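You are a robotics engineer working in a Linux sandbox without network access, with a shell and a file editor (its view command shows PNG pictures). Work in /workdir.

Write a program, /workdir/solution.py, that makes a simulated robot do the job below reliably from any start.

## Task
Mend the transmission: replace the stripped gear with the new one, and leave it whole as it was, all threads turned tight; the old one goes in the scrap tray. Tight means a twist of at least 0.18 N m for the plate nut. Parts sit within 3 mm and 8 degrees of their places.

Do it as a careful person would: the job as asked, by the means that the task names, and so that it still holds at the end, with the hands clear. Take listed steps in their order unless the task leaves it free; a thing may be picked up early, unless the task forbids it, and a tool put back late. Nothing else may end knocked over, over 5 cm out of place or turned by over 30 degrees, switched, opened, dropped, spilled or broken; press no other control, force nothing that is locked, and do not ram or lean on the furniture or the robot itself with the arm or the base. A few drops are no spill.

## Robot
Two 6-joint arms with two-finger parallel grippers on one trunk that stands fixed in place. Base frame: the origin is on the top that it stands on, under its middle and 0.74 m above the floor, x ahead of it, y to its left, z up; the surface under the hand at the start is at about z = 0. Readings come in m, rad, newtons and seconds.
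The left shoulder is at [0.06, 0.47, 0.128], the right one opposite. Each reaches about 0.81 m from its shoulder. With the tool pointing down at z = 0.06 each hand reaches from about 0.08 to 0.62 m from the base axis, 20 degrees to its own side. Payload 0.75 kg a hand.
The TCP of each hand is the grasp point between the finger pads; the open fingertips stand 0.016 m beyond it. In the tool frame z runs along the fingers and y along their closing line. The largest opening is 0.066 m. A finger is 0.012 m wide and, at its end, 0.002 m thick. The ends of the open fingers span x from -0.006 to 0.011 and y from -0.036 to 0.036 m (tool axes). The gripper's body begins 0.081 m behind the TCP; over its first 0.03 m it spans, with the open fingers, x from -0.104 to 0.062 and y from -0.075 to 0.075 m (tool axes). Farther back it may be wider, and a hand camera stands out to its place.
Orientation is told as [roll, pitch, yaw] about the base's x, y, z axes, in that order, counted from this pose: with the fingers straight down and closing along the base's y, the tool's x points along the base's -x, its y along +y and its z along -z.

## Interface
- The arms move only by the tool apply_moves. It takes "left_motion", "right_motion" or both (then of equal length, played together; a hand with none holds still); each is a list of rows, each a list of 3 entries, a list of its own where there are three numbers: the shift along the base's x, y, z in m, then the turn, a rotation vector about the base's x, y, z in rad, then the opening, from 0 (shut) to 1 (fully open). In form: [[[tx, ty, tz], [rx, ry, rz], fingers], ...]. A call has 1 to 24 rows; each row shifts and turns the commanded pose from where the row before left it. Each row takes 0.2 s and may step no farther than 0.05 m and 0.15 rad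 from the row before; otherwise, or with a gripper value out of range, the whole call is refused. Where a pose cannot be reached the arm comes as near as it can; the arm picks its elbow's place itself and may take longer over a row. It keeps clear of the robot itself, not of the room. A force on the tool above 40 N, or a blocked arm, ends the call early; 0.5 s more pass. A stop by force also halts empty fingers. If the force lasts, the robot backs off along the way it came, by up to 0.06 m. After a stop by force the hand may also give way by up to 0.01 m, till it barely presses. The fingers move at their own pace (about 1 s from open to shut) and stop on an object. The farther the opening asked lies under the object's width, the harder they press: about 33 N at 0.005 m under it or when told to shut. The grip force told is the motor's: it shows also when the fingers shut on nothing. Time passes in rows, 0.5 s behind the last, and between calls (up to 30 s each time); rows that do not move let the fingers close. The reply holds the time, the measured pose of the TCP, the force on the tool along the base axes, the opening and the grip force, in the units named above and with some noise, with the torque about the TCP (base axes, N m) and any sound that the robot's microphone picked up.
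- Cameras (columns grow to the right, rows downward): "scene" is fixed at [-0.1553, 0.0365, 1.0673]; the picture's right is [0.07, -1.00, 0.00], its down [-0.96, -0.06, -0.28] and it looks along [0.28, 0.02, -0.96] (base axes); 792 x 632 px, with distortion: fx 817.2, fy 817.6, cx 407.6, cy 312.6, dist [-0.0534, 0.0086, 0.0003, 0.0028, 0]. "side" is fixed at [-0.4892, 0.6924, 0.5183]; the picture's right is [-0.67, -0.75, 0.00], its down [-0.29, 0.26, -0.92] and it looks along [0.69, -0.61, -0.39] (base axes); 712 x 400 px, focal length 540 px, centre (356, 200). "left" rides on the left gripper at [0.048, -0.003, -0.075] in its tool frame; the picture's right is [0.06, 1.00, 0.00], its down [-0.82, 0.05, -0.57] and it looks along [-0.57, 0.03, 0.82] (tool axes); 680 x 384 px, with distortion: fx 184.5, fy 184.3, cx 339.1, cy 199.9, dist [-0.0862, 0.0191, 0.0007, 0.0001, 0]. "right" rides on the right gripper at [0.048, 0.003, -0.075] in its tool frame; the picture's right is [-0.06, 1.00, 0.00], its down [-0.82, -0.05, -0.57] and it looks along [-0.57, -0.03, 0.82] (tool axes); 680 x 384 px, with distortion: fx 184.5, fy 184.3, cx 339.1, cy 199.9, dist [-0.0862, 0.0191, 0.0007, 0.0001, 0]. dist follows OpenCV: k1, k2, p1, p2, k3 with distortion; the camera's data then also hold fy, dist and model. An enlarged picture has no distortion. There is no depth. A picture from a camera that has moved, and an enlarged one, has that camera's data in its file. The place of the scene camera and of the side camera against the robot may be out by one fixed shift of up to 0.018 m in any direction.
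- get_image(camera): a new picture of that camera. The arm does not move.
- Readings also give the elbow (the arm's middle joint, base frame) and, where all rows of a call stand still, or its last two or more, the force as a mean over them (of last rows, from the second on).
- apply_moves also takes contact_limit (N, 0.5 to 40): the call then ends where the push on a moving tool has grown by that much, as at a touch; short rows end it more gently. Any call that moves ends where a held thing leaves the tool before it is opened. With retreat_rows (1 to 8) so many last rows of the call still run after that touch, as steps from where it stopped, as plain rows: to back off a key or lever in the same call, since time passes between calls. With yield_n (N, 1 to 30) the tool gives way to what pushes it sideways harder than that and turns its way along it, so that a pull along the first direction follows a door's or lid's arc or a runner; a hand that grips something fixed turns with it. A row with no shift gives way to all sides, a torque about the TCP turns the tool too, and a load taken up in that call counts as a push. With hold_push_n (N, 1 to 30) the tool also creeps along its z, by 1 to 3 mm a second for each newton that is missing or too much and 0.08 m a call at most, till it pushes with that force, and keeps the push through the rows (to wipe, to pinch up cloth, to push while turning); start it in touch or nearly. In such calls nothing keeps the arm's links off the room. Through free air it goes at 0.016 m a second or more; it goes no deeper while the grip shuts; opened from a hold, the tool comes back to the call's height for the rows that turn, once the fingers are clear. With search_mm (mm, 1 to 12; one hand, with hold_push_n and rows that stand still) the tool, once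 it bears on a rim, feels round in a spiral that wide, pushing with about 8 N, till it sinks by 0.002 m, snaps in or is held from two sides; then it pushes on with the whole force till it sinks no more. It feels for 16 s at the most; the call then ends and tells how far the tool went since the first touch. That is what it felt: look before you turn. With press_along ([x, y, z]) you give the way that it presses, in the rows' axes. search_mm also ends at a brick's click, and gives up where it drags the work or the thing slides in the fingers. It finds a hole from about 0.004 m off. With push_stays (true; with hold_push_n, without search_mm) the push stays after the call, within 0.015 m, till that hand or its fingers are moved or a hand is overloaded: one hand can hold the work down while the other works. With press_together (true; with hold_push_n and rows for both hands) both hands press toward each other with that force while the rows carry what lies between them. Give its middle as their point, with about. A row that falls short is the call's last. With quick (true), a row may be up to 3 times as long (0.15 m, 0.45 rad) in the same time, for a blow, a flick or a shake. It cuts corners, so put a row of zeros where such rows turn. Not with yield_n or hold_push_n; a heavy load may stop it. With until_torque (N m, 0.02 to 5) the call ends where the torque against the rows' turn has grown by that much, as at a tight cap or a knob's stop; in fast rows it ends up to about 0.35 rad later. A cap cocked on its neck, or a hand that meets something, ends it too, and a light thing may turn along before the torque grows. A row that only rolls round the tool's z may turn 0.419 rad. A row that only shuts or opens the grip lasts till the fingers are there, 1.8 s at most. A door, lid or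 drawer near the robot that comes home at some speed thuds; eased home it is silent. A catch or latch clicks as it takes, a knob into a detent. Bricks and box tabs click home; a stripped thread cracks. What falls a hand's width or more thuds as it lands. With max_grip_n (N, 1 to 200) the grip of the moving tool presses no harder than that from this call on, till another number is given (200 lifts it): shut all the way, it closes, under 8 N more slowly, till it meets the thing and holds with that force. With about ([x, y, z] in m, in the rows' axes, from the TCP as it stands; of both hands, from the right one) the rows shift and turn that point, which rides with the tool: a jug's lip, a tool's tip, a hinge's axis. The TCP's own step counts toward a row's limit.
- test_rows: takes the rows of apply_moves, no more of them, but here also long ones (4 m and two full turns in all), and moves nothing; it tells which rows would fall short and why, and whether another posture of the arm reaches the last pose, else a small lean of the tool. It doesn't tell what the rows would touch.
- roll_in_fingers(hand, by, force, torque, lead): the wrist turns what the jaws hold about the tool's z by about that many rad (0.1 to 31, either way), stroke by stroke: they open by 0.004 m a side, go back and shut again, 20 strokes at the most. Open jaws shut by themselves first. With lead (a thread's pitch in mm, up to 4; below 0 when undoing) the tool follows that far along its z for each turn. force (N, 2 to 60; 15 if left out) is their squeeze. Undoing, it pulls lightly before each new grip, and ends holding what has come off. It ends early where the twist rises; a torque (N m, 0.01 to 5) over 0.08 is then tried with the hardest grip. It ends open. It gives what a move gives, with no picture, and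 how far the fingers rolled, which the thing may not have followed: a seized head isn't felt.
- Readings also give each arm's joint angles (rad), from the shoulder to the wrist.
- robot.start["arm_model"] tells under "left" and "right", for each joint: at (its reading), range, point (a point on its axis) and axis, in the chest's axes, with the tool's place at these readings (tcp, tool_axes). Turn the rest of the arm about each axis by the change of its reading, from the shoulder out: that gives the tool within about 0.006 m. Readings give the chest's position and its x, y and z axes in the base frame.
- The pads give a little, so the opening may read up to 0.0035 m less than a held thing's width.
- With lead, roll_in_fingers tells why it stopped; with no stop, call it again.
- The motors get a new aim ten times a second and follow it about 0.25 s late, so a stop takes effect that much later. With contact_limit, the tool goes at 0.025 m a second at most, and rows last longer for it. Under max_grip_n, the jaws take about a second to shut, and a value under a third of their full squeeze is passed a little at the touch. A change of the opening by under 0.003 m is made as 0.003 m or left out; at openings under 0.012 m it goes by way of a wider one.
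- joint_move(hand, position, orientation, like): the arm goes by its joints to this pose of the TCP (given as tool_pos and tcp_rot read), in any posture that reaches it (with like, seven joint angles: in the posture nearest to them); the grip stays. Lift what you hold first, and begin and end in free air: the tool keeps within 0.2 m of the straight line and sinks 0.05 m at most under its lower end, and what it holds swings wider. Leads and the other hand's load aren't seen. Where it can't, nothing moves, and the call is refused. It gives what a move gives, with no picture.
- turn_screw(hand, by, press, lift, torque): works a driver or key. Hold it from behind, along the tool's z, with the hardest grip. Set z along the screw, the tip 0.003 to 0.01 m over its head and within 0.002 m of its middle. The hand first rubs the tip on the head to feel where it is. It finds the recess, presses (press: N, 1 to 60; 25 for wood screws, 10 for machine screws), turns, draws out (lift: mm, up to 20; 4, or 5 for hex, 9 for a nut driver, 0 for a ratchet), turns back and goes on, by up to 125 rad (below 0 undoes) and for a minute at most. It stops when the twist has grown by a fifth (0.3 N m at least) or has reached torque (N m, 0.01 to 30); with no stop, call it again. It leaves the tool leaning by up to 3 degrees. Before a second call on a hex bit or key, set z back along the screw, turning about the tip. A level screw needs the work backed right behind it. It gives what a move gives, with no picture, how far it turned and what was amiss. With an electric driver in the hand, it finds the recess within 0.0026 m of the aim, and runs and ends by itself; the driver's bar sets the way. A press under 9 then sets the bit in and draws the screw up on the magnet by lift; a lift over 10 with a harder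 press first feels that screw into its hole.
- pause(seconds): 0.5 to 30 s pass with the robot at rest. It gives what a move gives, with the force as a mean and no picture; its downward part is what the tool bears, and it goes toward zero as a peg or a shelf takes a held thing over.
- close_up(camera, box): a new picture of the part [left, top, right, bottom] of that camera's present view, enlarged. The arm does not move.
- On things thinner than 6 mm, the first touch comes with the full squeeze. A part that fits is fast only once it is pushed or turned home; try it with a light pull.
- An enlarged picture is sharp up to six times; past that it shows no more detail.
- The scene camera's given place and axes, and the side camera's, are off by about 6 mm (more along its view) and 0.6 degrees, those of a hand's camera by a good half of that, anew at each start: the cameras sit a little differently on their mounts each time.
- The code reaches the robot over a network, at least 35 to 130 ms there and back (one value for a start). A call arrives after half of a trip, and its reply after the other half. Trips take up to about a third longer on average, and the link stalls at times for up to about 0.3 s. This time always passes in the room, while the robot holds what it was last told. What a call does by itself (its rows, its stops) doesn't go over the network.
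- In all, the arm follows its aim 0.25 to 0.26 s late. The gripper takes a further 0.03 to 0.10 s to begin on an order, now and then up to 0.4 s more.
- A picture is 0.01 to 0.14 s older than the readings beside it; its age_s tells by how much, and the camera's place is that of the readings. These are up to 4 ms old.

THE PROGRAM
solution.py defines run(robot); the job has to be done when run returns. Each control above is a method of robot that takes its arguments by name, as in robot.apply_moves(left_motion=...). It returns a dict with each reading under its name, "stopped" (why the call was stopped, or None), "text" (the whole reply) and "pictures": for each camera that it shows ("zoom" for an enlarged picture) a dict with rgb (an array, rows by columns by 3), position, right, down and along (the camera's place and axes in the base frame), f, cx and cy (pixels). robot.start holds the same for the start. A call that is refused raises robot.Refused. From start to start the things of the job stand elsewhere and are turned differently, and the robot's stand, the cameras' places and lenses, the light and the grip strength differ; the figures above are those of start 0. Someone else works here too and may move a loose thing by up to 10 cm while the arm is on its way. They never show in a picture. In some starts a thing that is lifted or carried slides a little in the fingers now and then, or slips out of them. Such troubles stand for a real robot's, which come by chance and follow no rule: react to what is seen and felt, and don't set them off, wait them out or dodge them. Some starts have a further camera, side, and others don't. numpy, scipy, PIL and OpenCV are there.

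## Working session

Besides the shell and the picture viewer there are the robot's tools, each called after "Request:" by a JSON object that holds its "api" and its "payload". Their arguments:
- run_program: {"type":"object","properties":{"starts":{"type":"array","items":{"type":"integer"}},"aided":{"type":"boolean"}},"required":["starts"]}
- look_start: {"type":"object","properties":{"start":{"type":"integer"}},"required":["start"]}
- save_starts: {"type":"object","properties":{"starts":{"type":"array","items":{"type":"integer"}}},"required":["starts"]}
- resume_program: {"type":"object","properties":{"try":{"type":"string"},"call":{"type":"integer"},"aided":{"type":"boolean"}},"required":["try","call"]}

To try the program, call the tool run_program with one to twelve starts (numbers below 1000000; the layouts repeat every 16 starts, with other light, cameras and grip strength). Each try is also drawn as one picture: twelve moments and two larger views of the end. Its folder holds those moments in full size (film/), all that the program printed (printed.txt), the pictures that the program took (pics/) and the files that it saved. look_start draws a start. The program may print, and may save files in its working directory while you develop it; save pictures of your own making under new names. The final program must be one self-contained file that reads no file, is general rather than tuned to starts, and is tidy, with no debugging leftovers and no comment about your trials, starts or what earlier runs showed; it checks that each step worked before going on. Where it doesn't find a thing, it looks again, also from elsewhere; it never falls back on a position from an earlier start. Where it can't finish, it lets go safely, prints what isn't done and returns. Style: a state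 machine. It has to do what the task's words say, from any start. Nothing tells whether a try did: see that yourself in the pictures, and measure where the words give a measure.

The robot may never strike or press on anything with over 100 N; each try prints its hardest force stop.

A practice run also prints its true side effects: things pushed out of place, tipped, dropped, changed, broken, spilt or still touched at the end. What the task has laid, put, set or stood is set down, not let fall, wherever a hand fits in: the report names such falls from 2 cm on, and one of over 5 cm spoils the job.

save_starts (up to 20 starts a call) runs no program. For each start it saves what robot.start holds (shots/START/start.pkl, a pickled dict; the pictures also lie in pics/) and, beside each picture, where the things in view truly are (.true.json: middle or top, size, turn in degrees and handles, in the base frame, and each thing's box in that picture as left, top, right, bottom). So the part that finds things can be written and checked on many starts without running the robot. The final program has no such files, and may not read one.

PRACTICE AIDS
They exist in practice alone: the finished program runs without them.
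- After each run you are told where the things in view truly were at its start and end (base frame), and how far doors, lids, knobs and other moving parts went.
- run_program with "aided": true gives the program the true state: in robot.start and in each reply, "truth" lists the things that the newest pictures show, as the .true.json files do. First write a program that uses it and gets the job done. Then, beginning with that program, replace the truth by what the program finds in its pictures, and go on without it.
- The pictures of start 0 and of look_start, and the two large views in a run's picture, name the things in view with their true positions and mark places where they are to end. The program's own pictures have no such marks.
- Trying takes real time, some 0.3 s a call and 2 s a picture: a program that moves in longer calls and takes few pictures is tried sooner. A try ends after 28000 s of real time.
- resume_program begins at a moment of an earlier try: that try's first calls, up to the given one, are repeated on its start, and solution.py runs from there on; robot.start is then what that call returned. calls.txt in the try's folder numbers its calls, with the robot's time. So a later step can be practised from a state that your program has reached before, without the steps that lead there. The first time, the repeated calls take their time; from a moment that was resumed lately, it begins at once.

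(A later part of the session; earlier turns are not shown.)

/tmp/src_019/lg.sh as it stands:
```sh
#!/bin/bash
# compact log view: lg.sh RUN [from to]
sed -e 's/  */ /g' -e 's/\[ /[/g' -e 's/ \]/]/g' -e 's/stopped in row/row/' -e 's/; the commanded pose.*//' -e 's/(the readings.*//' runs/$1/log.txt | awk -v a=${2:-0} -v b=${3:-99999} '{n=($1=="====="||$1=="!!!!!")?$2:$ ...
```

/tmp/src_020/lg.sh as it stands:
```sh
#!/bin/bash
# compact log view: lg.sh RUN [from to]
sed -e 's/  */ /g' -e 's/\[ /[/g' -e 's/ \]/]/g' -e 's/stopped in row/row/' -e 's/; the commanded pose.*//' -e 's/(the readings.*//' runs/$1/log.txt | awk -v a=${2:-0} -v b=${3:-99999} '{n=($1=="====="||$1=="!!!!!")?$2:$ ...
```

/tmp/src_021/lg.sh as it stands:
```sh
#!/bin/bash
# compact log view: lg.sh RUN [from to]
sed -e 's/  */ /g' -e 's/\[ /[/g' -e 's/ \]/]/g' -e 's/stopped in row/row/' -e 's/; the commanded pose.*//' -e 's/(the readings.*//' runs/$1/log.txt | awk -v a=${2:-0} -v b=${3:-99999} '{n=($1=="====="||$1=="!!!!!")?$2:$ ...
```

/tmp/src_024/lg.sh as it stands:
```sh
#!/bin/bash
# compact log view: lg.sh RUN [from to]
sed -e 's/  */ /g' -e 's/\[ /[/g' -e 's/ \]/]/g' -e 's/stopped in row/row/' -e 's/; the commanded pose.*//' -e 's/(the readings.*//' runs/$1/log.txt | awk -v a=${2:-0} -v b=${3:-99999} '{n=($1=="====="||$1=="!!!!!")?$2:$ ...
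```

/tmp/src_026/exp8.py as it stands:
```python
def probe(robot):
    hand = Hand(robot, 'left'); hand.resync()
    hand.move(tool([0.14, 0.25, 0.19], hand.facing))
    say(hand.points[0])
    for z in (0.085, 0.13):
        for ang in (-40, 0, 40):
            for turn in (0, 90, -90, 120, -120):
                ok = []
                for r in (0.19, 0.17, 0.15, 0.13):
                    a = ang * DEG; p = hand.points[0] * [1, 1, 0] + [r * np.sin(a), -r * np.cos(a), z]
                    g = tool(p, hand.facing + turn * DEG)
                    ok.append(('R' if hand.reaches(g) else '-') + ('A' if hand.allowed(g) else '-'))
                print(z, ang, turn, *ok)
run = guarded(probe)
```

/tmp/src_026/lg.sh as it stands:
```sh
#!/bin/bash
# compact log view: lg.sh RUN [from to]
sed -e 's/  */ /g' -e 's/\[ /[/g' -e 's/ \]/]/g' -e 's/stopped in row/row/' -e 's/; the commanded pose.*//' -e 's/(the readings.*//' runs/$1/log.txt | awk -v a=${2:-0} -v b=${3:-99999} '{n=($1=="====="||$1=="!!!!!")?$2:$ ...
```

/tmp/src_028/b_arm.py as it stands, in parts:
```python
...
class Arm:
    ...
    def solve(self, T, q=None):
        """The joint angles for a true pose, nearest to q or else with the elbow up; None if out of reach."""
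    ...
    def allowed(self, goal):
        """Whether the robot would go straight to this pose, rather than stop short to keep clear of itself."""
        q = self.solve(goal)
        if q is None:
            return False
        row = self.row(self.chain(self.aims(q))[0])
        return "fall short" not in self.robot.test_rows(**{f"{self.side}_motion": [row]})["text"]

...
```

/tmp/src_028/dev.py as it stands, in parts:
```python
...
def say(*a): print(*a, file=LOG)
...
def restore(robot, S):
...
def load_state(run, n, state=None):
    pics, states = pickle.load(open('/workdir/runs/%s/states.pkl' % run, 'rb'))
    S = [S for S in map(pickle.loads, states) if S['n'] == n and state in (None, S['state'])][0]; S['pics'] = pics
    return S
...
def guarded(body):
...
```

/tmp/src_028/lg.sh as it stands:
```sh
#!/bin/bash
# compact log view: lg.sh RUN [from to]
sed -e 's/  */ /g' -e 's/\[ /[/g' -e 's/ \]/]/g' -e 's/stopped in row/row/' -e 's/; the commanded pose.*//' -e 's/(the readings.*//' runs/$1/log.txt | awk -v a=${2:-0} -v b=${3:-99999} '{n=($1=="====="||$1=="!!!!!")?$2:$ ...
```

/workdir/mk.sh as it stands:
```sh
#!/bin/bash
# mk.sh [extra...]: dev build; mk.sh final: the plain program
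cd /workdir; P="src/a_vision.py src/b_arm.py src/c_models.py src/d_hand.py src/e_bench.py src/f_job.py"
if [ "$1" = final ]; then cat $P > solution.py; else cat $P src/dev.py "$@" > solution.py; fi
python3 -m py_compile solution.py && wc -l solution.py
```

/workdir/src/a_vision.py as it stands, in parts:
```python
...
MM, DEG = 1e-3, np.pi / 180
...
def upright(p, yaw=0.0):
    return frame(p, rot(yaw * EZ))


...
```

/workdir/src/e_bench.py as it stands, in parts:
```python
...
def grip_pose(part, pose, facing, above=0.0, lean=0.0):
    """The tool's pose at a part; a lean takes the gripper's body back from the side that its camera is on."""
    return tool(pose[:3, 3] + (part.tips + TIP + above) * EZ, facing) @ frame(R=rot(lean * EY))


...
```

```bash
cd /workdir; for s in 134 148; do n=$(grep "===== .* scrap old gear" runs/029_start$s/log.txt | head -1 | cut -d' ' -f2); grep "scrap tray" runs/029_start$s/log.txt | cut -c1-170; src/lg.sh 029_start$s $n $((n+16)) 190; done; grep -n '!!!!' runs/029_start134/log.txt | cut -c1-120
```

```text
31     sight_lying scrap tray True share 0.91 n 63 strain 0.5 fits 1 1.1s moved [ 0.7 -0.3 -0.5] [-0.02  0.02  0.01] at [ 213.5 -223.5    0. ] 0.8 off [1.  1.5 0. ]
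34     sight_lying scrap tray True share 1.00 n 88 strain 1.9 fits 1 1.3s moved [-0.1 -0.3  0.8] [0.02 0.02 0.01] at [ 216.8 -224.8    0. ] 0.8 off [0.8 1.3 0. ]
386     sight_lying scrap tray True share 1.00 n 48 strain 0.8 fits 1 0.9s moved [0.1 0.2 0.2] [ 0.05 -0.01 -0.  ] at [ 215.5 -224.1    0. ] 1.0 off [-1.3  0.7  0. ]
847     sight_lying scrap tray True share 1.00 n 88 strain 1.6 fits 1 0.9s moved [-0.1 -0.2  0.3] [-0.    0.01 -0.  ] at [ 217.1 -233.4    0. ] 3.7 off [ 0.3 -1.1  0. ]
381 sight_held old gear True share 0.86 n 185 strain 0.5 fits 1 1.0s grasp [-0.5 -0. 20.5] [-0.2 -0.1 149.4] change [-0.3 -0. -0.3 -0.2 -0.1 -0.6]
===== 381 scrap old gear
382 r rise<travel<scrap t507 [127.2 69. 184.6] [4.3 5.7 -58.8] load [127.7 71.1 164.1] [-1.1 -7.2 90.5] lag [0.5 -2.3 24.5] F [1.5, 14.8, 2.7] Mz -0.02 w 0.052 32.0 
383 r travel<scrap t511 [140.7 -251.3 83.6] [-0.1 -0.1 89.8] load [140.8 -250.7 63.1] [-0.2 0. -120.8] lag [0.3 -0.2 4.9] F [1.9, 5.1, -2.0] Mz -0.04 w 0.052 32.0 
384 r travel<scrap t512 [215.6 -226.2 85.5] [-0.1 -0.2 139.8] load [215.2 -225.7 64.9] [-0.3 0.2 -70.8] lag [4.3 4.8 5.3] F [-2.8, -3.4, -2.0] Mz -0.05 w 0.052 31.7 
385 r scrap t513 [217.5 -224.8 93.6] [-0.2 -0.1 140.] load [217.1 -224.4 73.1] [-0.1 0.1 -70.6] lag [3.3 4.1 11.9] F [-0.4, 0.4, -4.9] Mz -0.02 w 0.052 31.6 
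386 sight_lying scrap tray True share 1.00 n 48 strain 0.8 fits 1 0.9s moved [0.1 0.2 0.2] [0.05 -0.01 -0.] at [215.5 -224.1 0.] 1.0 off [-1.3 0.7 0.]
388 r set_down<scrap t514 [217. -225. 59.5] [-0.2 -0.1 140.1] load [216.6 -224.6 38.9] [-0.1 0.1 -70.5] lag [0.9 0.6 1.2] F [-0.2, 0.2, 1.1] Mz 0.0 w 0.052 32.1 
389 sight_held old gear True share 0.90 n 195 strain 0.1 fits 1 0.8s grasp [-0.8 -0. 20.6] [-0.4 0. 149.5] change [-0.2 0.1 0.1 -0.2 -0.1 -0.]
390 r set_down<scrap t515 [216.9 -225. 35.3] [-0.3 -0.1 140.1] load [216.4 -224.4 14.8] [-0.2 0.2 -70.4] lag [1.2 0.2 1.3] F [0.8, 0.0, 0.9] Mz 0.0 w 0.052 31.6 
391 r settle<set_down<scrap t516 [216.9 -224.8 31.6] [-0.3 -0.2 140.] load [216.3 -224.1 11.] [-0.2 0.3 -70.5] lag [1.4 -0.2 1.1] F [0.7, 1.1, 1.2] Mz -0.02 w 0.052 31.5 
392 r set_down<scrap t518 [216.8 -226.1 25.9] [-0.4 -0.2 140.3] load [216.2 -225.4 5.3] [-0.2 0.3 -70.2] lag [1.6 0.9 0.5] F [0.8, 0.1, 1.4] Mz -0.04 w 0.052 32.2 
393 r set_down<scrap t518 [218.3 -225.8 24.] [-0.6 0.3 140.1] load [217.9 -225.2 3.5] [0.3 0. -70.4] lag [1.4 3.7 1.6] F [-0.3, -1.9, 2.4] Mz -0.03 w 0.052 31.6 
394 r set_down<scrap t520 [218.6 -225.6 23.4] [-0.6 0.1 140.1] load [218.1 -224.9 2.9] [0.2 0.2 -70.4] lag [-0.7 0.7 -2.8] F [-1.5, -2.5, 15.3] Mz 0.09 w 0.052 32.0 
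395 r set_fingers<let_go<set_down t521 [218.4 -225.8 23.6] [-0.5 0.1 140.1] load [218. -225.2 3.] [0.1 0.2 -70.4] lag [3. 3.2 5.6] F [0.2, 1.4, -1.7] Mz -0.01 w 0.065 0.1 
396 r set_down<scrap t523 [218.3 -225.5 74.1] [-0.7 -0. 140.2] lag [3.6 4.6 10.7] F [-0.2, 0.8, -3.6] Mz -0.03 w 0.065 0.1 
397 sight_lying old gear True share 0.90 n 232 strain 0.9 fits 1 0.7s moved [0.1 0.1 0.6] [0.07 -0.01 0.] at [218.5 -225.1 4.] -70.5 off [0.4 -0.2 0.]
===== 397 choose old gear
31     sight_lying scrap tray True share 0.96 n 64 strain 0.1 fits 1 1.0s moved [-0.3  0.   0.1] [-0.    0.03  0.  ] at [ 227.6 -218.1    0. ] 1.4 off [2.6 1.9 0. ]
34     sight_lying scrap tray True share 1.00 n 88 strain 2.4 fits 1 0.7s moved [-0.  -0.2  0.9] [0.01 0.   0.  ] at [ 232.  -220.7    0. ] 1.3 off [-0.6 -0.1  0. ]
407     sight_lying scrap tray True share 0.96 n 50 strain 0.8 fits 1 0.9s moved [0.  0.2 0.2] [ 0.05 -0.01  0.01] at [ 230.1 -219.5    0. ] 1.5 off [-1.9  1.1  0. ]
838     sight_lying scrap tray True share 1.00 n 88 strain 2.7 fits 1 1.0s moved [-0.  -0.2  0.3] [0.01 0.02 0.  ] at [ 228.9 -226.     0. ] 1.3 off [-0.6 -0.3  0. ]
402 sight_held old gear True share 0.88 n 184 strain 1.1 fits 1 1.0s grasp [2. -0. 15.1] [0.4 -1. 149.1] change [0.5 -0.4 -0.9 0. 0. 0.5]
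===== 402 scrap old gear
403 r rise<travel<scrap t543 [143. 69.3 186.2] [5. 5.7 -58.3] load [142.3 72.9 171.5] [-1.1 -8.4 90.7] lag [-3.3 -1.7 25.1] F [1.9, 14.0, 1.2] Mz 0.02 w 0.0518 33.1 
404 r travel<scrap t547 [140.3 -249.3 83.7] [0.2 1.3 90.] load [140.2 -251.6 68.7] [0.9 -2.1 -120.9] lag [0.7 -0.1 7.] F [1.5, 5.3, -2.4] Mz -0.05 w 0.0518 32.6 
405 r travel<scrap t549 [231.5 -211.4 87.2] [-0. 0.5 149.9] load [233.3 -212.5 72.1] [0.6 -1.3 -61.] lag [1.7 4.1 5.3] F [-2.3, -3.6, -2.9] Mz 0.06 w 0.0518 32.6 
406 r scrap t549 [231.1 -212. 89.5] [-0.1 -0.6 150.1] load [232.7 -212.9 74.4] [0.1 -0.4 -60.8] lag [0.5 2.7 10.5] F [1.0, 3.1, -3.5] Mz 0.04 w 0.0518 32.5 
407 sight_lying scrap tray True share 0.96 n 50 strain 0.8 fits 1 0.9s moved [0. 0.2 0.2] [0.05 -0.01 0.01] at [230.1 -219.5 0.] 1.5 off [-1.9 1.1 0.]
409 r set_down<scrap t551 [230.6 -211.5 54.1] [-0.5 -0.8 150.1] load [232.2 -212.3 38.9] [0.4 0. -60.8] lag [-1. 1.9 2.] F [-0.6, 0.6, 0.7] Mz 0.02 w 0.0518 32.3 
410 sight_held old gear True share 0.90 n 187 strain 0.1 fits 1 0.8s grasp [1.8 0. 15.] [0.3 -1. 149.2] change [-0.1 0. 0. -0.2 -0.1 0.]
411 r set_down<scrap t552 [230.5 -212. 28.7] [-0.1 -0.8 150.] load [231.8 -212.8 13.6] [-0.1 -0.2 -60.8] lag [-0.4 1.6 3.1] F [-0.9, -0.7, 0.1] Mz 0.01 w 0.0518 32.9 
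412 r settle<set_down<scrap t553 [230.9 -211.5 26.1] [-0.3 -0.8 149.9] load [232.2 -212.2 11.] [0.1 -0.1 -61.] lag [-0.8 1. 2.5] F [0.3, -0.1, 1.3] Mz -0.04 w 0.0518 33.0 
413 r set_down<scrap t554 [230.6 -211.8 19.9] [-0.3 -0.8 149.9] load [232. -212.5 4.8] [0.1 -0.1 -61.] lag [-0.7 0.9 2.6] F [0.4, 0.2, 0.9] Mz -0.03 w 0.0518 33.5 
414 r set_down<scrap t555 [230.8 -211.6 19.3] [-0.4 -0.8 149.8] load [232.2 -212.4 4.3] [0.2 -0.1 -61.1] lag [-0.9 0.7 0.] F [-1.2, -0.5, 13.0] Mz -0.06 w 0.0518 32.4 
415 r set_fingers<let_go<set_down t557 [231.4 -211.4 19.7] [-0.6 -0.5 149.8] load [232.9 -212.1 4.7] [0.5 -0.2 -61.] lag [0.7 3.9 7.1] F [0.7, -0.3, -0.4] Mz -0.02 w 0.065 0.2 
416 r set_down<scrap t558 [233. -211.3 72.4] [-0.9 -0.2 149.7] lag [1.1 5.1 10.7] F [0.2, 0.6, -4.4] Mz -0.04 w 0.065 0.0 
417 sight_lying old gear True share 0.87 n 225 strain 1.4 fits 1 1.9s moved [0.1 0.1 0.6] [0.06 -0. 0.01] at [231.4 -216.2 4.] -61.0 off [-0.7 -3.9 0.]
===== 417 choose old gear
418 r rise<travel<stand_by t560 [235.4 -211.1 191.1] [-0.3 0.1 149.9] lag [-2.8 1.4 11.6] F [0.8, 0.7, -2.6] Mz 0.02 w 0.065 0.1 
628:!!!!! 552 fit the plate sits badly in the fingers
632:!!!!! 553 park the right arm was stopped: stopped in row 7 (right hand): the held thing left the tool; the commanded
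```

```bash
cd /workdir; grep "^525 " runs/029_start150/log.txt | cut -c150-900; cat src/exp8.py | head -30; cat > src/exp9.py <<'EOF'
def body(robot):
    S = load_state('029_start150', 519, 'pick_up'); job = restore(robot, S); hand = job.hand; part = job.part
    sh = hand.points[0, :2]; say('shoulder', sh)
    for ang, dist in ((42, .115), (42, .095), (90, .115), (90, .095), (130, .115), (10, .11)):
        p = upright([*(sh + dist * np.array([np.cos(ang * DEG), np.sin(ang * DEG)])), 0])
        say('angle', ang, 'dist', dist)
        for turn in (0, 45, 90, -90, 180):
            row = []
            for lean in (0, 12, 20, 28, 36, -20, -36):
                T = grip_pose(part, p, (ang + turn) * DEG, -0.003, lean * DEG)
                q = hand.solve(T)
                row.append('%d:%s' % (lean, 'noIK' if q is None else 'ok' if hand.allowed(T) else '--'))
            say('  turn', turn, *row)
run = guarded(body)
EOF
./mk.sh src/exp9.py
```

```text
, approached as far as the arm can: row 5 (row 5: the arm would meet the robot's body; short by 0.006 m and 0.017 rad)"]
def probe(robot):
    hand = Hand(robot, 'left'); hand.resync()
    home = tool([0.12, 0.25, 0.22], hand.facing)
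    def ref():
        for s in (1, -1):
            r = robot.apply_moves(left_motion=[[[s*0.01, s*0.01, s*0.01], [s*.03, s*.03, s*.03], 1]] * 3)
        return np.r_[np.array(r['left_tool_pos']) * 1e3, np.degrees(r['left_tcp_rot'])]
    hand.move(home)
    a = ref(); print('again', (ref() - a).round(2))
    for shift, turn, calls in ((0.00004, 0.0004, 8), (-0.00014, -0.00004, 8), (0.0004, -0.0014, 2)):
        a = ref()
        for k in range(calls): robot.apply_moves(left_motion=[[[0, shift, 0], [0, 0, turn], 1]] * 24)
        print('asked', round(shift * calls * 24e3, 2), round(np.degrees(turn * calls * 24), 2), 'got', (ref() - a).round(2))
    a = ref()
    for k in range(40): robot.apply_moves(left_motion=[[[0, 0, 0], [0, 0, 0], 1]])
    print('40 still calls', (ref() - a).round(2)); a = ref()
    for k in range(10):
        for o in (0, 1): robot.apply_moves(left_motion=[[[0, 0, 0], [0, 0, 0], o]] * 2)
    print('20 finger calls', (ref() - a).round(2)); a = ref()
    for k in range(10):
        for s in (1, -1): robot.apply_moves(left_motion=[[[0, 0, 0], [0, 0, s * .4], 1]] * 4, quick=True)
    print('20 quick rolls', (ref() - a).round(2)); a = ref()
    for k in range(10):
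        for s in (1, -1): robot.apply_moves(left_motion=[[[s * .02, -s * .03, -s * .01], [0, 0, s * .1], 1]] * 4)
    print('20 moves', (ref() - a).round(2))
run = guarded(probe)
1829 solution.py
```

Request:
{"api": "resume_program", "payload": {"try": "029_start150", "call": 519}}

```text
start 150: the program ran to its end; ended at 688 s after 154 calls; force stops 0; side effects: none; picture: runs/030_start150/film.png
truly, at the start (base frame, m): lower sleeve middle [0.14, 0.036, 0.077], turned -90.0 degrees; new gear middle [0.053, 0.194, 0.006], turned 144.0 degrees; brass pinion middle [0.14, 0.074, 0.094], turned -90.0 degrees; output gear middle [0.14, 0.036, 0.09], turned -90.0 degrees; gear spacer middle [0.14, 0.036, 0.102], turned -90.0 degrees; bearing plate middle [0.14, 0.06, 0.112], turned -90.0 degrees; output pulley middle [0.14, 0.036, 0.126], turned -90.0 degrees; plate nut middle [0.14, 0.146, 0.127], turned -90.0 degrees; plate nut middle [0.14, -0.026, 0.127], turned -90.0 degrees; shaft keeper middle [0.14, 0.036, 0.144], turned -90.0 degrees; stripped gear middle [0.14, 0.074, 0.076], turned -90.0 degrees; scrap tray top [0.225, -0.22, 0.004], turned -90.0 degrees; leaflet middle [0.304, 0.298, 0.133], turned -90.0 degrees; scrap tray middle [0.225, -0.22, 0.013], turned -90.0 degrees; pine blank middle [0.4, -0.24, 0.01], turned 91.0 degrees; cordless driver middle [0.533, 0.187, 0.028], turned 90.0 degrees
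truly, at the end (base frame, m): lower sleeve middle [0.14, 0.036, 0.077], turned -90.0 degrees; new gear middle [0.14, 0.073, 0.076], turned -150.0 degrees; brass pinion middle [0.14, 0.074, 0.094], turned -90.0 degrees; output gear middle [0.14, 0.036, 0.09], turned -90.0 degrees; gear spacer middle [0.153, -0.386, 0.005], turned -91.0 degrees; bearing plate middle [0.067, -0.215, 0.005], turned -91.0 degrees; output pulley middle [-0.012, -0.184, 0.009], turned -91.0 degrees; plate nut middle [0.144, 0.294, 0.01], turned -176.0 degrees; plate nut middle [0.126, -0.175, 0.01], turned 136.0 degrees; shaft keeper middle [0.126, -0.266, 0.008], turned -1.0 degrees; stripped gear middle [0.227, -0.21, 0.01], turned 108.0 degrees; scrap tray top [0.225, -0.22, 0.004], turned -90.0 degrees; leaflet middle [0.304, 0.298, 0.133], turned -90.0 degrees; scrap tray middle [0.225, -0.22, 0.013], turned -90.0 degrees; pine blank middle [0.4, -0.35, 0.01], turned 83.0 degrees; wood block middle [0.177, -0.666, 0.023], turned -125.0 degrees
truly, parts that move: wood screw turns from 0 (shut) to 3240 (open) degrees: 0 at the start, 0 to 0 on the way, 0 at the end
calls 673 real 49 s
```

```bash
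cd /workdir && cat runs/030_start150/log.txt | head -100 && cat src/exp9.py
```

```text
519 r restore<body t672 [ 143.2 -391.8  191. ] [ 0.3 -0.2 39.6] lag [ 2.1 -2.3 40.4] F [1.8, 1.7, 2.9] Mz -0.01 w 0.0356 0.0 
shoulder [ 0.0599 -0.4698]
angle 42 dist 0.115
  turn 0 0:-- 12:-- 20:-- 28:-- 36:-- -20:noIK -36:noIK
  turn 45 0:-- 12:-- 20:-- 28:-- 36:-- -20:-- -36:--
  turn 90 0:-- 12:-- 20:-- 28:-- 36:-- -20:-- -36:--
  turn -90 0:-- 12:-- 20:-- 28:-- 36:-- -20:-- -36:--
  turn 180 0:noIK 12:noIK 20:noIK 28:noIK 36:noIK -20:noIK -36:noIK
angle 42 dist 0.095
  turn 0 0:-- 12:-- 20:-- 28:-- 36:-- -20:noIK -36:noIK
  turn 45 0:-- 12:-- 20:-- 28:-- 36:-- -20:-- -36:noIK
  turn 90 0:-- 12:-- 20:-- 28:-- 36:-- -20:-- -36:--
  turn -90 0:-- 12:-- 20:-- 28:-- 36:-- -20:-- -36:--
  turn 180 0:noIK 12:noIK 20:noIK 28:noIK 36:noIK -20:noIK -36:noIK
angle 90 dist 0.115
  turn 0 0:-- 12:-- 20:-- 28:-- 36:-- -20:noIK -36:noIK
  turn 45 0:-- 12:-- 20:-- 28:-- 36:-- -20:-- -36:--
  turn 90 0:-- 12:-- 20:-- 28:-- 36:-- -20:-- -36:--
  turn -90 0:-- 12:-- 20:-- 28:-- 36:-- -20:-- -36:--
  turn 180 0:noIK 12:-- 20:noIK 28:noIK 36:noIK -20:noIK -36:noIK
angle 90 dist 0.095
  turn 0 0:-- 12:-- 20:-- 28:-- 36:-- -20:noIK -36:noIK
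  turn 45 0:-- 12:-- 20:-- 28:-- 36:-- -20:-- -36:--
  turn 90 0:-- 12:-- 20:-- 28:-- 36:-- -20:-- -36:--
  turn -90 0:-- 12:-- 20:-- 28:-- 36:-- -20:-- -36:--
  turn 180 0:noIK 12:noIK 20:noIK 28:noIK 36:noIK -20:noIK -36:noIK
angle 130 dist 0.115
  turn 0 0:-- 12:-- 20:-- 28:-- 36:-- -20:noIK -36:noIK
  turn 45 0:-- 12:-- 20:-- 28:-- 36:-- -20:-- -36:--
  turn 90 0:-- 12:-- 20:-- 28:-- 36:noIK -20:-- -36:--
  turn -90 0:-- 12:-- 20:-- 28:-- 36:-- -20:-- -36:noIK
  turn 180 0:noIK 12:-- 20:noIK 28:noIK 36:noIK -20:noIK -36:noIK
angle 10 dist 0.11
  turn 0 0:-- 12:-- 20:-- 28:-- 36:-- -20:noIK -36:noIK
  turn 45 0:-- 12:-- 20:-- 28:-- 36:-- -20:-- -36:noIK
  turn 90 0:-- 12:-- 20:-- 28:-- 36:-- -20:-- -36:--
  turn -90 0:-- 12:-- 20:-- 28:-- 36:-- -20:-- -36:--
  turn 180 0:noIK 12:noIK 20:noIK 28:noIK 36:noIK -20:noIK -36:noIK
def body(robot):
    S = load_state('029_start150', 519, 'pick_up'); job = restore(robot, S); hand = job.hand; part = job.part
    sh = hand.points[0, :2]; say('shoulder', sh)
    for ang, dist in ((42, .115), (42, .095), (90, .115), (90, .095), (130, .115), (10, .11)):
        p = upright([*(sh + dist * np.array([np.cos(ang * DEG), np.sin(ang * DEG)])), 0])
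        say('angle', ang, 'dist', dist)
        for turn in (0, 45, 90, -90, 180):
            row = []
            for lean in (0, 12, 20, 28, 36, -20, -36):
                T = grip_pose(part, p, (ang + turn) * DEG, -0.003, lean * DEG)
                q = hand.solve(T)
                row.append('%d:%s' % (lean, 'noIK' if q is None else 'ok' if hand.allowed(T) else '--'))
            say('  turn', turn, *row)
run = guarded(body)
```

```bash
cd /workdir && wc -l src/*.py | tail -40 && cat src/f_job.py
```

```text
   123 src/dev.py
   116 src/e_bench.py
     5 src/ed.py
   104 src/exp2.py
    50 src/exp3.py
    70 src/exp4.py
    89 src/exp5.py
    47 src/exp6.py
    25 src/exp7.py
    26 src/exp8.py
    14 src/exp9.py
    36 src/exp_base.py
   550 src/f_job.py
    25 src/fit1.py
    58 src/fit2.py
    52 src/fit3.py
    70 src/fit4.py
    50 src/fit5.py
    41 src/fit6.py
    20 src/fit7.py
    33 src/kin0.py
    35 src/kin1.py
    16 src/kin2.py
    14 src/look.py
    93 src/off.py
     4 src/off2.py
    23 src/plot.py
    43 src/reg.py
    30 src/replay.py
     1 src/run.py
    15 src/run12.py
    11 src/run5a.py
    17 src/run5b.py
    25 src/run6a.py
    17 src/sheet.py
    20 src/show.py
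    12 src/spots.py
    22 src/stats.py
    89 src/vis0.py
  3117 total


# --------------------------------------------------------------------------- the job

DISMANTLING = ("left nut", "right nut", "keeper", "pulley", "plate", "spacer", "output gear", "pinion")
ASSEMBLY = ("new gear", "pinion", "output gear", "spacer", "plate", "left nut", "right nut", "pulley", "keeper")
HIGH, LOW = 0.19, 0.085  # heights of the grasp point at which a load clears the transmission, and the loose things
PITCH, THREAD = 0.001, 0.0064
TIGHT = 0.35             # N m as read: the twist that is asked for, the wrist's friction and a margin
PATIENCE = 14            # troubles before the job is given up
LOOKOUTS = ((0.08, 0.25), (0.15, 0.1), (0.2, 0.25), (0.22, 0))
DITHER = [(0, 0, 0), (0, 0, 0), (1, 0, 0), (-1, 0, 0), (0, 1, 0), (0, -1, 0), (0, 0, 4), (0, 0, -4)]


class Job:
    """The state machine. Each state is a method that returns the next one."""

    def __init__(self, robot):
        self.robot = robot
        self.hands = {side: Hand(robot, side) for side in ("left", "right")}
        self.bench = Bench(self.hands.values())
        self.hand, self.part, self.troubles = self.hands["left"], None, 0
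        self.stage, self.failed, self.mending = None, None, False

    def run(self, state):
        while state:
            if state in (self.wake, self.find_rig, self.calibrate, self.take_stock, self.choose):
                self.stage = state = state if self.troubles <= PATIENCE else self.give_up
            try:
                state = state()
            except (Trouble, self.robot.Refused) as trouble:
                print(f"{state.__name__}: {trouble}")
                self.troubles, self.failed = self.troubles + 1, state
                state = self.recover if self.troubles <= PATIENCE + 4 else self.give_up

    # ----- getting about

    def level(self, xy):
        """How high the hand travels at a place. A load is carried low, except near the transmission and the robot."""
        hand, bench, part = self.hand, self.bench, self.hand.part
        if not (part and hand.grips(part) and hand.sits_well):
            return HIGH
        gap = gaps(np.array([[*xy[:2], 0]]), bench.blocked + [bench.rig.prism(bench.rig.pose)])
        return np.clip(HIGH - 2 * (gap - part.radius - part.half[1] - 0.01), LOW, HIGH)

    def aloft(self, xy, facing):
        """The pose at travelling height; where the arm would be stretched, it leans outward or is turned."""
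        hand = self.hand
        away = np.r_[xy[:2] - hand.points[0, :2], 0]
        for turn, lean in product((0, 0.2, 0.5, 1), np.arange(0, 11, 2) * DEG):
            pose = tool([*xy[:2], self.level(xy)], facing + turn * wrap(hand.facing - facing))
            pose[:3, :3] = rot(lean * np.cross(away, EZ) / np.linalg.norm(away)) @ pose[:3, :3]
            if hand.reaches(pose):
                break
        return pose

    def rise(self):
        pose = self.hand.pose
        if pose[2, 3] < self.level(pose[:2, 3]) - 0.012:
            self.hand.move(self.aloft(pose[:3, 3], heading(pose)), 0.02)
        if self.hand.adrift:
            self.hand.resync()

    def travel(self, goal):
        """Goes to the travelling height over a pose, by a way that keeps off the trunk."""
        hand = self.hand
        hub, here = tool([0.14, hand.outward * 0.25, 0], hand.facing), hand.pose[:2, 3]
        direct = np.hypot(*(goal[:2, 3] - here)) < 0.06 or np.hypot(*(hub[:2, 3] - here)) < 0.06
        for stop in [goal] if direct else [hub, goal]:
            self.rise()
            stop = stop if stop[2, 3] > HIGH else self.aloft(stop[:2, 3], heading(stop))
            hand.move(stop, 0.02 if hand.part else 0.035, level=self.level)

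    def stand_by(self):
        self.travel(tool([0.12, self.hand.outward * 0.3, 0.24], self.hand.facing))

    def use(self, side):
        if self.hand.side != side:
            self.stand_by()
            self.hand = self.hands[side]

    # ----- looking

    def look(self):
        """Corrects the arm's pose and the grasp by a picture; tells whether it shows the rig, and the load."""
        hand, bench = self.hand, self.bench
        corners = np.vstack([oblong(-0.04, 0.04, -0.105, 0.105, 0.066), oblong(-0.022, 0.022, -0.1, 0.1, 0.13)])
        view = hand.picture(apply(bench.rig.pose, corners), 12)
        sees_load = bool(hand.part) and hand.sight_held(view)
        sees_rig = hand.sight_fixed(hand.mask_load(view), rig_model(bench.fitted), bench.rig.pose) is not None
        return sees_rig, sees_load

    def foot_on_rig(self, part):
        """How high the part's foot is on its shaft or stud; None if it is not there."""
        hand, bench = self.hand, self.bench
        others = [other for other in bench.fitted if other is not part]
        view = hand.picture(apply(bench.seat(part), part.hull(0.012)))
        best = None
        for foot in np.arange(part.foot, part.clear + 0.001, 0.004):
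            def outside(eye):
                edges = part.edges(eye)
                on_rig = inv(bench.rig.pose) @ seat
                edges = moved(on_rig, edges[np.hypot(*edges[:, :2].T) > 0.009])
                return moved(inv(on_rig), unhidden_on_rig(edges, apply(on_rig, eye), others))
            seat = bench.seat(part, foot)
            seat = upright(seat[:3, 3], yaw_of(polish(view, outside, seat, 0.002, 15 * DEG * bool(part.swing))))
            fit = Fit(view, outside, inv(view.pose) @ seat, spread([0.7, 0.7, 3], [0.4, 0.4, 2.5]),
                      reaches=(9, 6, 4, 3, 2, 2))
            if fit.share > 0.6 and fit.count > 15 and (best is None or fit.merit > best.merit):
                best = fit
                if fit.share > 0.75:
                    break
        return best and (view.pose @ best.pose)[2, 3]

    def look_round(self, thing, centre):
        """Looks for a thing from over a place on the bench, and notes its pose; tells whether it is seen."""
        hand, bench = self.hand, self.bench
        over = tool([*centre[:2], 0.23], hand.facing)
        over = over if hand.reaches(over) else self.aloft(centre, hand.facing)
        if not hand.reaches(over):
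            return False
        self.travel(over)
        view = hand.bench_picture(centre + oblong(-0.2, 0.2, -0.13, 0.13, 0))
        bench.note_bare(view)
        taken = [TRUNK] + [part.prism(part.pose) for part in bench.parts.values()
                           if part.place in ("table", "tray") and thing is not bench.tray]
        turns = thing.turns(0 if thing.pose is None else yaw_of(thing.pose))
        guesses = [pose for pose in sweep(view, thing.face, centre, 0.17, max(0.001, thing.half[0] / 20), turns, 16)
                   if gaps(pose[None, :3, 3], taken) > 0 and view.shows(view.pixel(pose[:3, 3]))]
        for guess in guesses[:4]:
            found = hand.sight_lying(thing, guess, 0.008)
            if found is not None:
                thing.pose = found
                return True
        return False

    def search(self, thing):
        """Looks for a thing all over this hand's side of the bench, then once more from right above it."""
        centres = [] if thing.pose is None else [thing.pose[:3, 3]]
        centres += [np.array([x, self.hand.outward * y, 0]) for x, y in LOOKOUTS]
        for centre in centres:
            if self.look_round(thing, centre):
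                if np.linalg.norm(thing.pose[:3, 3] - centre) > 0.05:
                    self.look_round(thing, thing.pose[:3, 3])
                return True
        return False

    # ----- states: the survey

    def wake(self):
        for hand in self.hands.values():
            hand.resync()
            hand.move(tool([0.12, hand.outward * 0.3, 0.26], hand.facing))
            hand.calibrated = hand.calibrate_camera()
        return self.find_rig

    def find_rig(self):
        self.use("left")
        hand, rig = self.hand, self.bench.rig
        for x, y in ((0.15, 0.1), (0.2, 0.2), (0.22, 0.0)):
            hand.move(tool([x, y, 0.25], hand.facing))
            view = hand.picture(oblong(x - 0.2, x + 0.2, y - 0.15, y + 0.1, PLATE_TOP))
            for guess in sweep(view, rig.face, np.array([x, y, 0]), 0.13, 0.002, rig.turns(0), 3):
                fit = search_fit(view, rig.edges, inv(view.pose) @ guess, spread([3, 3, 3], [4, 4, 8]), 0.72, 6)
                found = hand.sight_fixed(view, rig.edges, guess, spread([0, 0, 10], [50, 50, 0]), 0, guess=fit.pose)
                if found is not None:
                    rig.pose = upright([*found[:2, 3], 0], yaw_of(found))
                    return self.calibrate
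        raise Trouble("the transmission is not to be seen")

    def calibrate(self):
        """Each arm looks at the transmission from several sides to learn its own errors."""
        rig = self.bench.rig
        for side, hand in self.hands.items():
            self.use(side)
            seen = 0
            for x, y, z, turn in ((0, 0.09, 0.23, 0), (0.025, 0.07, 0.21, 60), (0, 0.08, 0.2, -25), (0, 0.04, 0.19, 0)):
                hand.move(tool(apply(rig.pose, [x, hand.outward * y, z]), hand.facing + hand.outward * turn * DEG))
                hand.calibrated = hand.calibrated or hand.calibrate_camera()
                seen += self.look()[0]
            if seen < 3:
                raise Trouble(f"the {side} camera does not make out the transmission")
            if side == "left":
                anchor = inv(upright([*hand.base[:2, 3], 0], yaw_of(hand.base)))
                rig.pose, hand.base = anchor @ rig.pose, anchor @ hand.base
            hand.blind = apply(rig.pose, oblong(-0.037, 0.037, -0.105, 0.105, 0.064))
        return self.take_stock

    def take_stock(self):
        """Finds the tray and the new gear, and a place for each part that has to come off."""
        bench = self.bench
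        old, new = bench.parts["old gear"], bench.parts["new gear"]
        for thing, part, sides in ((bench.tray, old, ("right", "left")), (new, new, ("left", "right"))):
            for side in sides:
                self.use(side)
                if self.search(thing):
                    part.side, part.heading = side, (-90 if side == "left" else -60) * DEG
                    break
            else:
                raise Trouble(f"the {thing.name} is not to be seen")
        new.place = "table"
        for part in sorted(bench.fitted, key=lambda part: -part.radius - part.half[1]):
            if part is not old:
                part.spot = bench.spot_on_table(self.hands[part.side], part)
        return self.choose

    # ----- states: what comes next

    def left_to_do(self):
        parts = self.bench.parts
        scrap = [parts["old gear"]] if parts["old gear"].place != "tray" else []
        if self.mending:
            return scrap + [parts[name] for name in ASSEMBLY if not parts[name].home]
        return [parts[name] for name in DISMANTLING if not parts[name].put_aside] + scrap

    def choose(self):
        self.mending = self.mending or not self.left_to_do()
        if not self.left_to_do():
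            return self.inspect
        part = self.part = self.left_to_do()[0]
        self.use(part.side)
        return {"lost": self.find, "table": self.pick_up, "rig": self.grip_on_rig}[part.place]

    def deliver(self):
        if self.part.name == "old gear":
            return self.scrap
        return self.fit if self.mending and self.hand.sits_well else self.park

    def find(self):
        """Looks for a part that is not where it should be: near where it was last, then farther off."""
        part, bench = self.part, self.bench
        self.hand.opening = FULL_OPENING
        if np.hypot(*(part.pose - bench.seat(part))[:2, 3]) < 0.04:
            self.travel(tool(bench.seat(part)[:3, 3], bench.heading(part)))
            self.look()
            if self.foot_on_rig(part):
                part.place, part.home = "rig", False
                return self.choose
        if not self.search(part):
            raise Trouble(f"the {part.name} is not to be seen")
        part.place, part.shunned = "table", ()
        return self.choose

    # ----- states: taking a part

    def shut_on(self, part, pose):
        hand = self.hand
        hand.set_fingers(0)
        if not hand.grips(part):
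            part.place, part.pose = "lost", upright([*pose[:2, 3], 0], yaw_of(pose))
            raise Trouble(f"the fingers read {hand['width']:.4f} m on the {part.name}")
        hand.part, hand.grasp, part.place = part, inv(hand.pose) @ pose, "hand"
        hand.grasp[1, 3] = 0

    def grip_on_rig(self):
        hand, part, bench = self.hand, self.part, self.bench
        facing, seat = bench.heading(part), bench.seat(part)
        hand.opening = wide_enough(part)
        self.travel(tool(seat[:3, 3], facing))
        self.look()
        if not part.home:
            seat = bench.seat(part, self.foot_on_rig(part))
        hand.move(grip_pose(part, seat, facing, 0.014), 0.01)
        self.look()
        hand.move(grip_pose(part, seat, facing, 0.005), 0.004)
        hand.settle(grip_pose(part, seat, facing))
        self.shut_on(part, seat)
        part.home = False
        if part.swing:
            return self.tighten if self.mending and not part.jammed else self.unscrew
        return self.lift_off

    def next_stroke(self, facing, foot):
        """Lets go of the nut, turns the hand back and takes it again."""
        hand, part = self.hand, self.part
        seat = self.bench.seat(part, foot)
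        grip = grip_pose(part, seat, yaw_of(self.bench.rig.pose) + facing)
        self.let_go("rig")
        hand.move(grip)
        hand.settle(grip, 0.001, 0.002, 2 * DEG)
        self.shut_on(part, seat)

    def unscrew(self):
        hand, part = self.hand, self.part
        for _ in range(16):
            stroke = (part.swing[1] + yaw_of(self.bench.rig.pose) - heading(hand.pose)) % (2 * np.pi)
            foot = hand.load[2, 3] + PITCH * stroke / (2 * np.pi)
            if not hand.twist(stroke, -4):
                raise Trouble(f"the {part.name} does not turn")
            if foot > part.foot + 0.7 * THREAD and hand.lifts():
                return self.lift_off
            self.next_stroke(part.swing[0], min(foot, part.foot + THREAD))
        raise Trouble(f"the {part.name} does not come off")

    def lift_off(self):
        """Draws the part straight up until it is clear of its shaft or stud."""
        hand, part = self.hand, self.part
        start, pull = hand.pose, 0
        top = start[2, 3] + part.clear + 0.007 - hand.load[2, 3]
        while hand.pose[2, 3] < top - 0.003:
            before = hand.pose[2, 3]
            hand.move(shifted(start, (min(before + 0.011, top + 0.002) - start[2, 3]) * EZ), 0.004, False, -pull)
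            pull = pull + 4 if hand.pose[2, 3] < before + 0.002 else 0
            if pull > 20:
                raise Trouble(f"the {part.name} is stuck")
        return self.check_grasp

    def pick_up(self):
        hand, part = self.hand, self.part
        hand.opening = wide_enough(part)
        facing = self.bench.grip_heading(hand, part)
        part.shunned += (facing,)
        self.travel(grip_pose(part, part.pose, facing))
        for lean in np.radians([0, 5, 12, 20]):
            if hand.allowed(grip_pose(part, part.pose, facing, -0.005, lean)):
                break

        def goal(above=0.0):
            return grip_pose(part, part.pose, facing, above + 0.005 * lean, lean)
        for above, half in ((0.055, 0.025), (0.02, 0.008)):
            hand.move(goal(above), 0.02)
            was, found = part.pose, hand.sight_lying(part, part.pose, half)
            if found is None:
                part.place = "lost"
                raise Trouble(f"the {part.name} is not where it lay")
            part.pose = found
            if np.linalg.norm((found - was)[:3, 3]) > 0.012:
                part.shunned = ()
                return self.pick_up
            if part.name == "plate":
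                facing = self.bench.grip_heading(hand, part)
        hand.move(goal(0.006), 0.004)
        hand.settle(goal(), 0.001, 0.0012, tries=4)
        if hand.miss(goal())[1] > 0.004:
            raise Trouble(f"something is in the way of the hand at the {part.name}")
        self.shut_on(part, part.pose)
        part.shunned = ()
        hand.move(shifted(hand.pose, 0.025 * EZ), 0.007, free=False)
        return self.check_grasp

    def check_grasp(self):
        if not self.hand.grips(self.part):
            raise Trouble(f"the {self.part.name} slipped out")
        self.hand.sight_held()
        return self.deliver()

    # ----- states: laying a part down

    def let_go(self, place):
        hand, part = self.hand, self.part
        if place == "lost":
            part.pose = upright([*hand.load[:2, 3], 0], yaw_of(hand.load))
        hand.set_fingers(hand["width"] + 0.013)
        hand.part, part.place = None, place

    def set_down(self, pose, facing, place):
        hand, part = self.hand, self.part

        def goal(above):
            return hand.aim(shifted(pose, above * EZ), facing)
        if hand.allowed(goal(-0.008)):
            hand.move(goal(0.035), 0.025)
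            hand.sight_held()
            hand.move(goal(0.011), 0.008)
            hand.settle(goal(0.007), 0.002, 0.002, 1.5 * DEG, 2)
            for above in (0.001, -0.002, -0.005):
                if hand.pushed < TOUCH:
                    hand.move(goal(above), 0.002, free=False)
        if abs(hand.load[2, 3] - pose[2, 3]) > 0.007:
            self.bench.blocked.append(part.prism(pose))
            part.spot = None
            raise Trouble(f"the place for the {part.name} is not free")
        part.pose = upright([*hand.load[:2, 3], pose[2, 3]], yaw_of(hand.load))
        self.let_go(place)
        hand.move(shifted(hand.pose, 0.05 * EZ), 0.012)
        found = hand.sight_lying(part, part.pose, 0.012)
        if found is None:
            part.place = "lost"
            raise Trouble(f"the {part.name} does not lie where it was put")
        part.pose = found

    def park(self):
        hand, part = self.hand, self.part
        part.spot = part.spot or self.bench.spot_on_table(hand, part)
        self.travel(hand.aim(*part.spot))
        self.set_down(*part.spot, "table")
        return self.choose

    def shed(self):
        """Lays down a part that hangs askew in the fingers."""
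        hand, part = self.hand, self.part
        part.spot = part.spot or self.bench.spot_on_table(hand, part)
        self.travel(hand.aim(*part.spot))
        hand.move(shifted(hand.aim(*part.spot), 0.05 * EZ), 0.02)
        hand.lower_until_touch()
        self.let_go("lost")
        return self.choose

    def scrap(self):
        hand, part, bench = self.hand, self.part, self.bench
        pose, facing = bench.spot_in_tray(hand, part)
        self.travel(hand.aim(pose, facing))
        hand.move(hand.aim(shifted(pose, 0.07 * EZ), facing), 0.025)
        was = bench.tray.pose
        if hand.sight_lying(bench.tray, was, 0) is None:
            if not self.search(bench.tray):
                raise Trouble("the scrap tray is not to be seen")
            if np.linalg.norm(between(was, bench.tray.pose) * [0, 0, 0.06, 1, 1, 1]) > 0.01:
                return self.scrap
            self.travel(hand.aim(pose, facing))
        self.set_down(pose, facing, "tray")
        return self.choose

    # ----- states: putting a part on

    def slide_down(self, goal, bottom):
        """Lowers the held part along its shaft, jiggling it where it catches; tells whether it gets down."""
        hand = self.hand
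        for _ in range(14):
            step = max(hand.load[2, 3] - 0.009, bottom - 0.004)
            hand.move(goal(step), 0.003, free=False)
            foot = hand.load[2, 3]
            if foot < bottom + 0.0015 and (hand.pushed > TOUCH or step < bottom - 0.003):
                return True
            if hand.pushed > TOUCH and foot > step + 0.0035:
                hand.jiggle()
                if hand.load[2, 3] > foot - 0.002:
                    return hand.load[2, 3] < bottom + 0.002
        return False

    def fit(self):
        hand, part, bench = self.hand, self.part, self.bench
        facing, bottom = bench.heading(part), part.foot + THREAD * bool(part.swing)
        offset = np.zeros(6)

        def goal(foot):
            return hand.aim(nudge(bench.seat(part, foot), offset), facing, part.keyed)
        part.jammed = False
        self.travel(goal(part.foot))
        if not self.look()[0]:
            # The part hides the transmission, so the arm takes its bearings from beside it.
            hand.move(self.aloft(hand.pose[:3, 3] - 0.045 * bench.rig.pose[:3, 0], heading(hand.pose)))
            self.look()
            self.travel(goal(part.foot))
        hand.move(goal(part.clear + 0.011), 0.01)
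        for x, y, turn in DITHER:
            if not (self.look()[1] and hand.sits_well):
                raise Trouble(f"the {part.name} sits badly in the fingers")
            offset = np.array([0, 0, turn * DEG * 0.007 / max(part.half[1] / 3, 0.007), x * MM, y * MM, 0])
            if part.entry < hand.load[2, 3] - 0.012:
                hand.settle(goal(part.clear + 0.005), 0.0015, 0.003, 1.5 * DEG, 3)
                hand.move(goal(part.entry + 0.007), 0.003)
                self.look()
            hand.settle(goal(part.entry + 0.0035), 0.0005, 0.0015, 0.5 * DEG)
            if self.slide_down(goal, bottom):
                return self.tighten if part.swing else self.press_home
            if part.swing and not hand.lifts():
                return self.tighten
            hand.move(goal(max(hand.load[2, 3], part.entry) + 0.008), 0.004, free=False)
        raise Trouble(f"the {part.name} does not go on")

    def press_home(self):
        """Lets the part go on its seat; the keeper is first pushed until it snaps in, and tried with a pull."""
        if self.part.name == "keeper":
            self.hand.press(30)
            if self.hand.lifts():
                raise Trouble("the keeper does not hold")
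        self.let_go("rig")
        return self.check_seat

    def tighten(self):
        """Runs the nut down stroke by stroke until it bears, then turns it slowly up to its torque."""
        hand, part = self.hand, self.part
        for _ in range(16):
            foot, wrist = hand.load[2, 3], hand.q[5]
            stroke = (heading(hand.pose) - yaw_of(self.bench.rig.pose) - part.swing[0]) % (2 * np.pi)
            bears = not hand.twist(-stroke, 6, 0.3, until_torque=0.1)
            self.next_stroke(part.swing[1], max(foot - PITCH * abs(hand.q[5] - wrist) / (2 * np.pi), part.foot))
            if bears and hand.torque_up(TIGHT):
                self.let_go("rig")
                return self.check_seat
        part.jammed = True
        raise Trouble(f"the {part.name} does not get tight")

    def check_seat(self):
        hand, part = self.hand, self.part
        hand.move(shifted(hand.pose, (part.height + 0.012) * EZ), 0.01)
        self.look()
        foot = self.foot_on_rig(part)
        if not foot:
            part.place, part.pose = "lost", upright([*self.bench.seat(part)[:2, 3], 0])
            raise Trouble(f"the {part.name} is not on its seat")
        part.jammed = foot > part.foot + 0.002
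        if part.jammed:
            raise Trouble(f"the {part.name} stands {1000 * (foot - part.foot):.1f} mm proud")
        part.home = True
        return self.choose

    # ----- states: the end

    def inspect(self):
        """Makes sure that the stripped gear still lies in the tray, and takes the hands away."""
        tray, old = self.bench.tray, self.bench.parts["old gear"]
        self.use(old.side)
        if not self.search(tray):
            raise Trouble("the scrap tray is not to be seen")
        self.travel(tool(tray.pose[:3, 3], old.heading))
        if self.hand.sight_lying(old, shifted(tray.pose, TRAY_FLOOR * EZ), 0.04) is None:
            old.place = "lost"
            raise Trouble("the stripped gear is not in the scrap tray")
        self.stand_by()
        print("The transmission is mended and the stripped gear lies in the scrap tray.")

    def recover(self):
        """Gets the hand free after a trouble, and lays down what it still holds."""
        hand, part = self.hand, self.hand.part
        if part:
            if not hand.grips(part):
                hand.set_fingers(0)
            off = (hand.load - self.bench.seat(part))[:3, 3]
            on_shaft = np.hypot(*off[:2]) < 0.006 and hand.load[2, 3] < part.clear + 0.002
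            if not hand.holds or (on_shaft and not hand.grips(part)):
                self.let_go("lost")
            elif on_shaft and (off[2] < 0.008 or self.failed in (self.lift_off, self.recover)):
                self.let_go("rig")
        elif hand.holds:
            hand.set_fingers(hand["width"] + 0.01)
        self.rise()
        hand.doubt()
        if not hand.part:
            return self.stage
        return self.shed if not hand.grips(part) else self.scrap if part.name == "old gear" else self.park

    def give_up(self):
        for part in self.left_to_do():
            print(f"Not done: the {part.name} is not {'back on' if self.mending else 'off and put aside'}.")
        if not self.mending:
            print("Not done: the new gear is not in, and the transmission is not put together again.")
        try:
            if self.hand.part:
                self.hand.lower_until_touch()
                self.let_go("lost")
            self.stand_by()
        except (Trouble, self.robot.Refused) as trouble:
            print(f"The hand is not clear: {trouble}")


def run(robot):
    job = Job(robot)
    job.run(job.wake)
```

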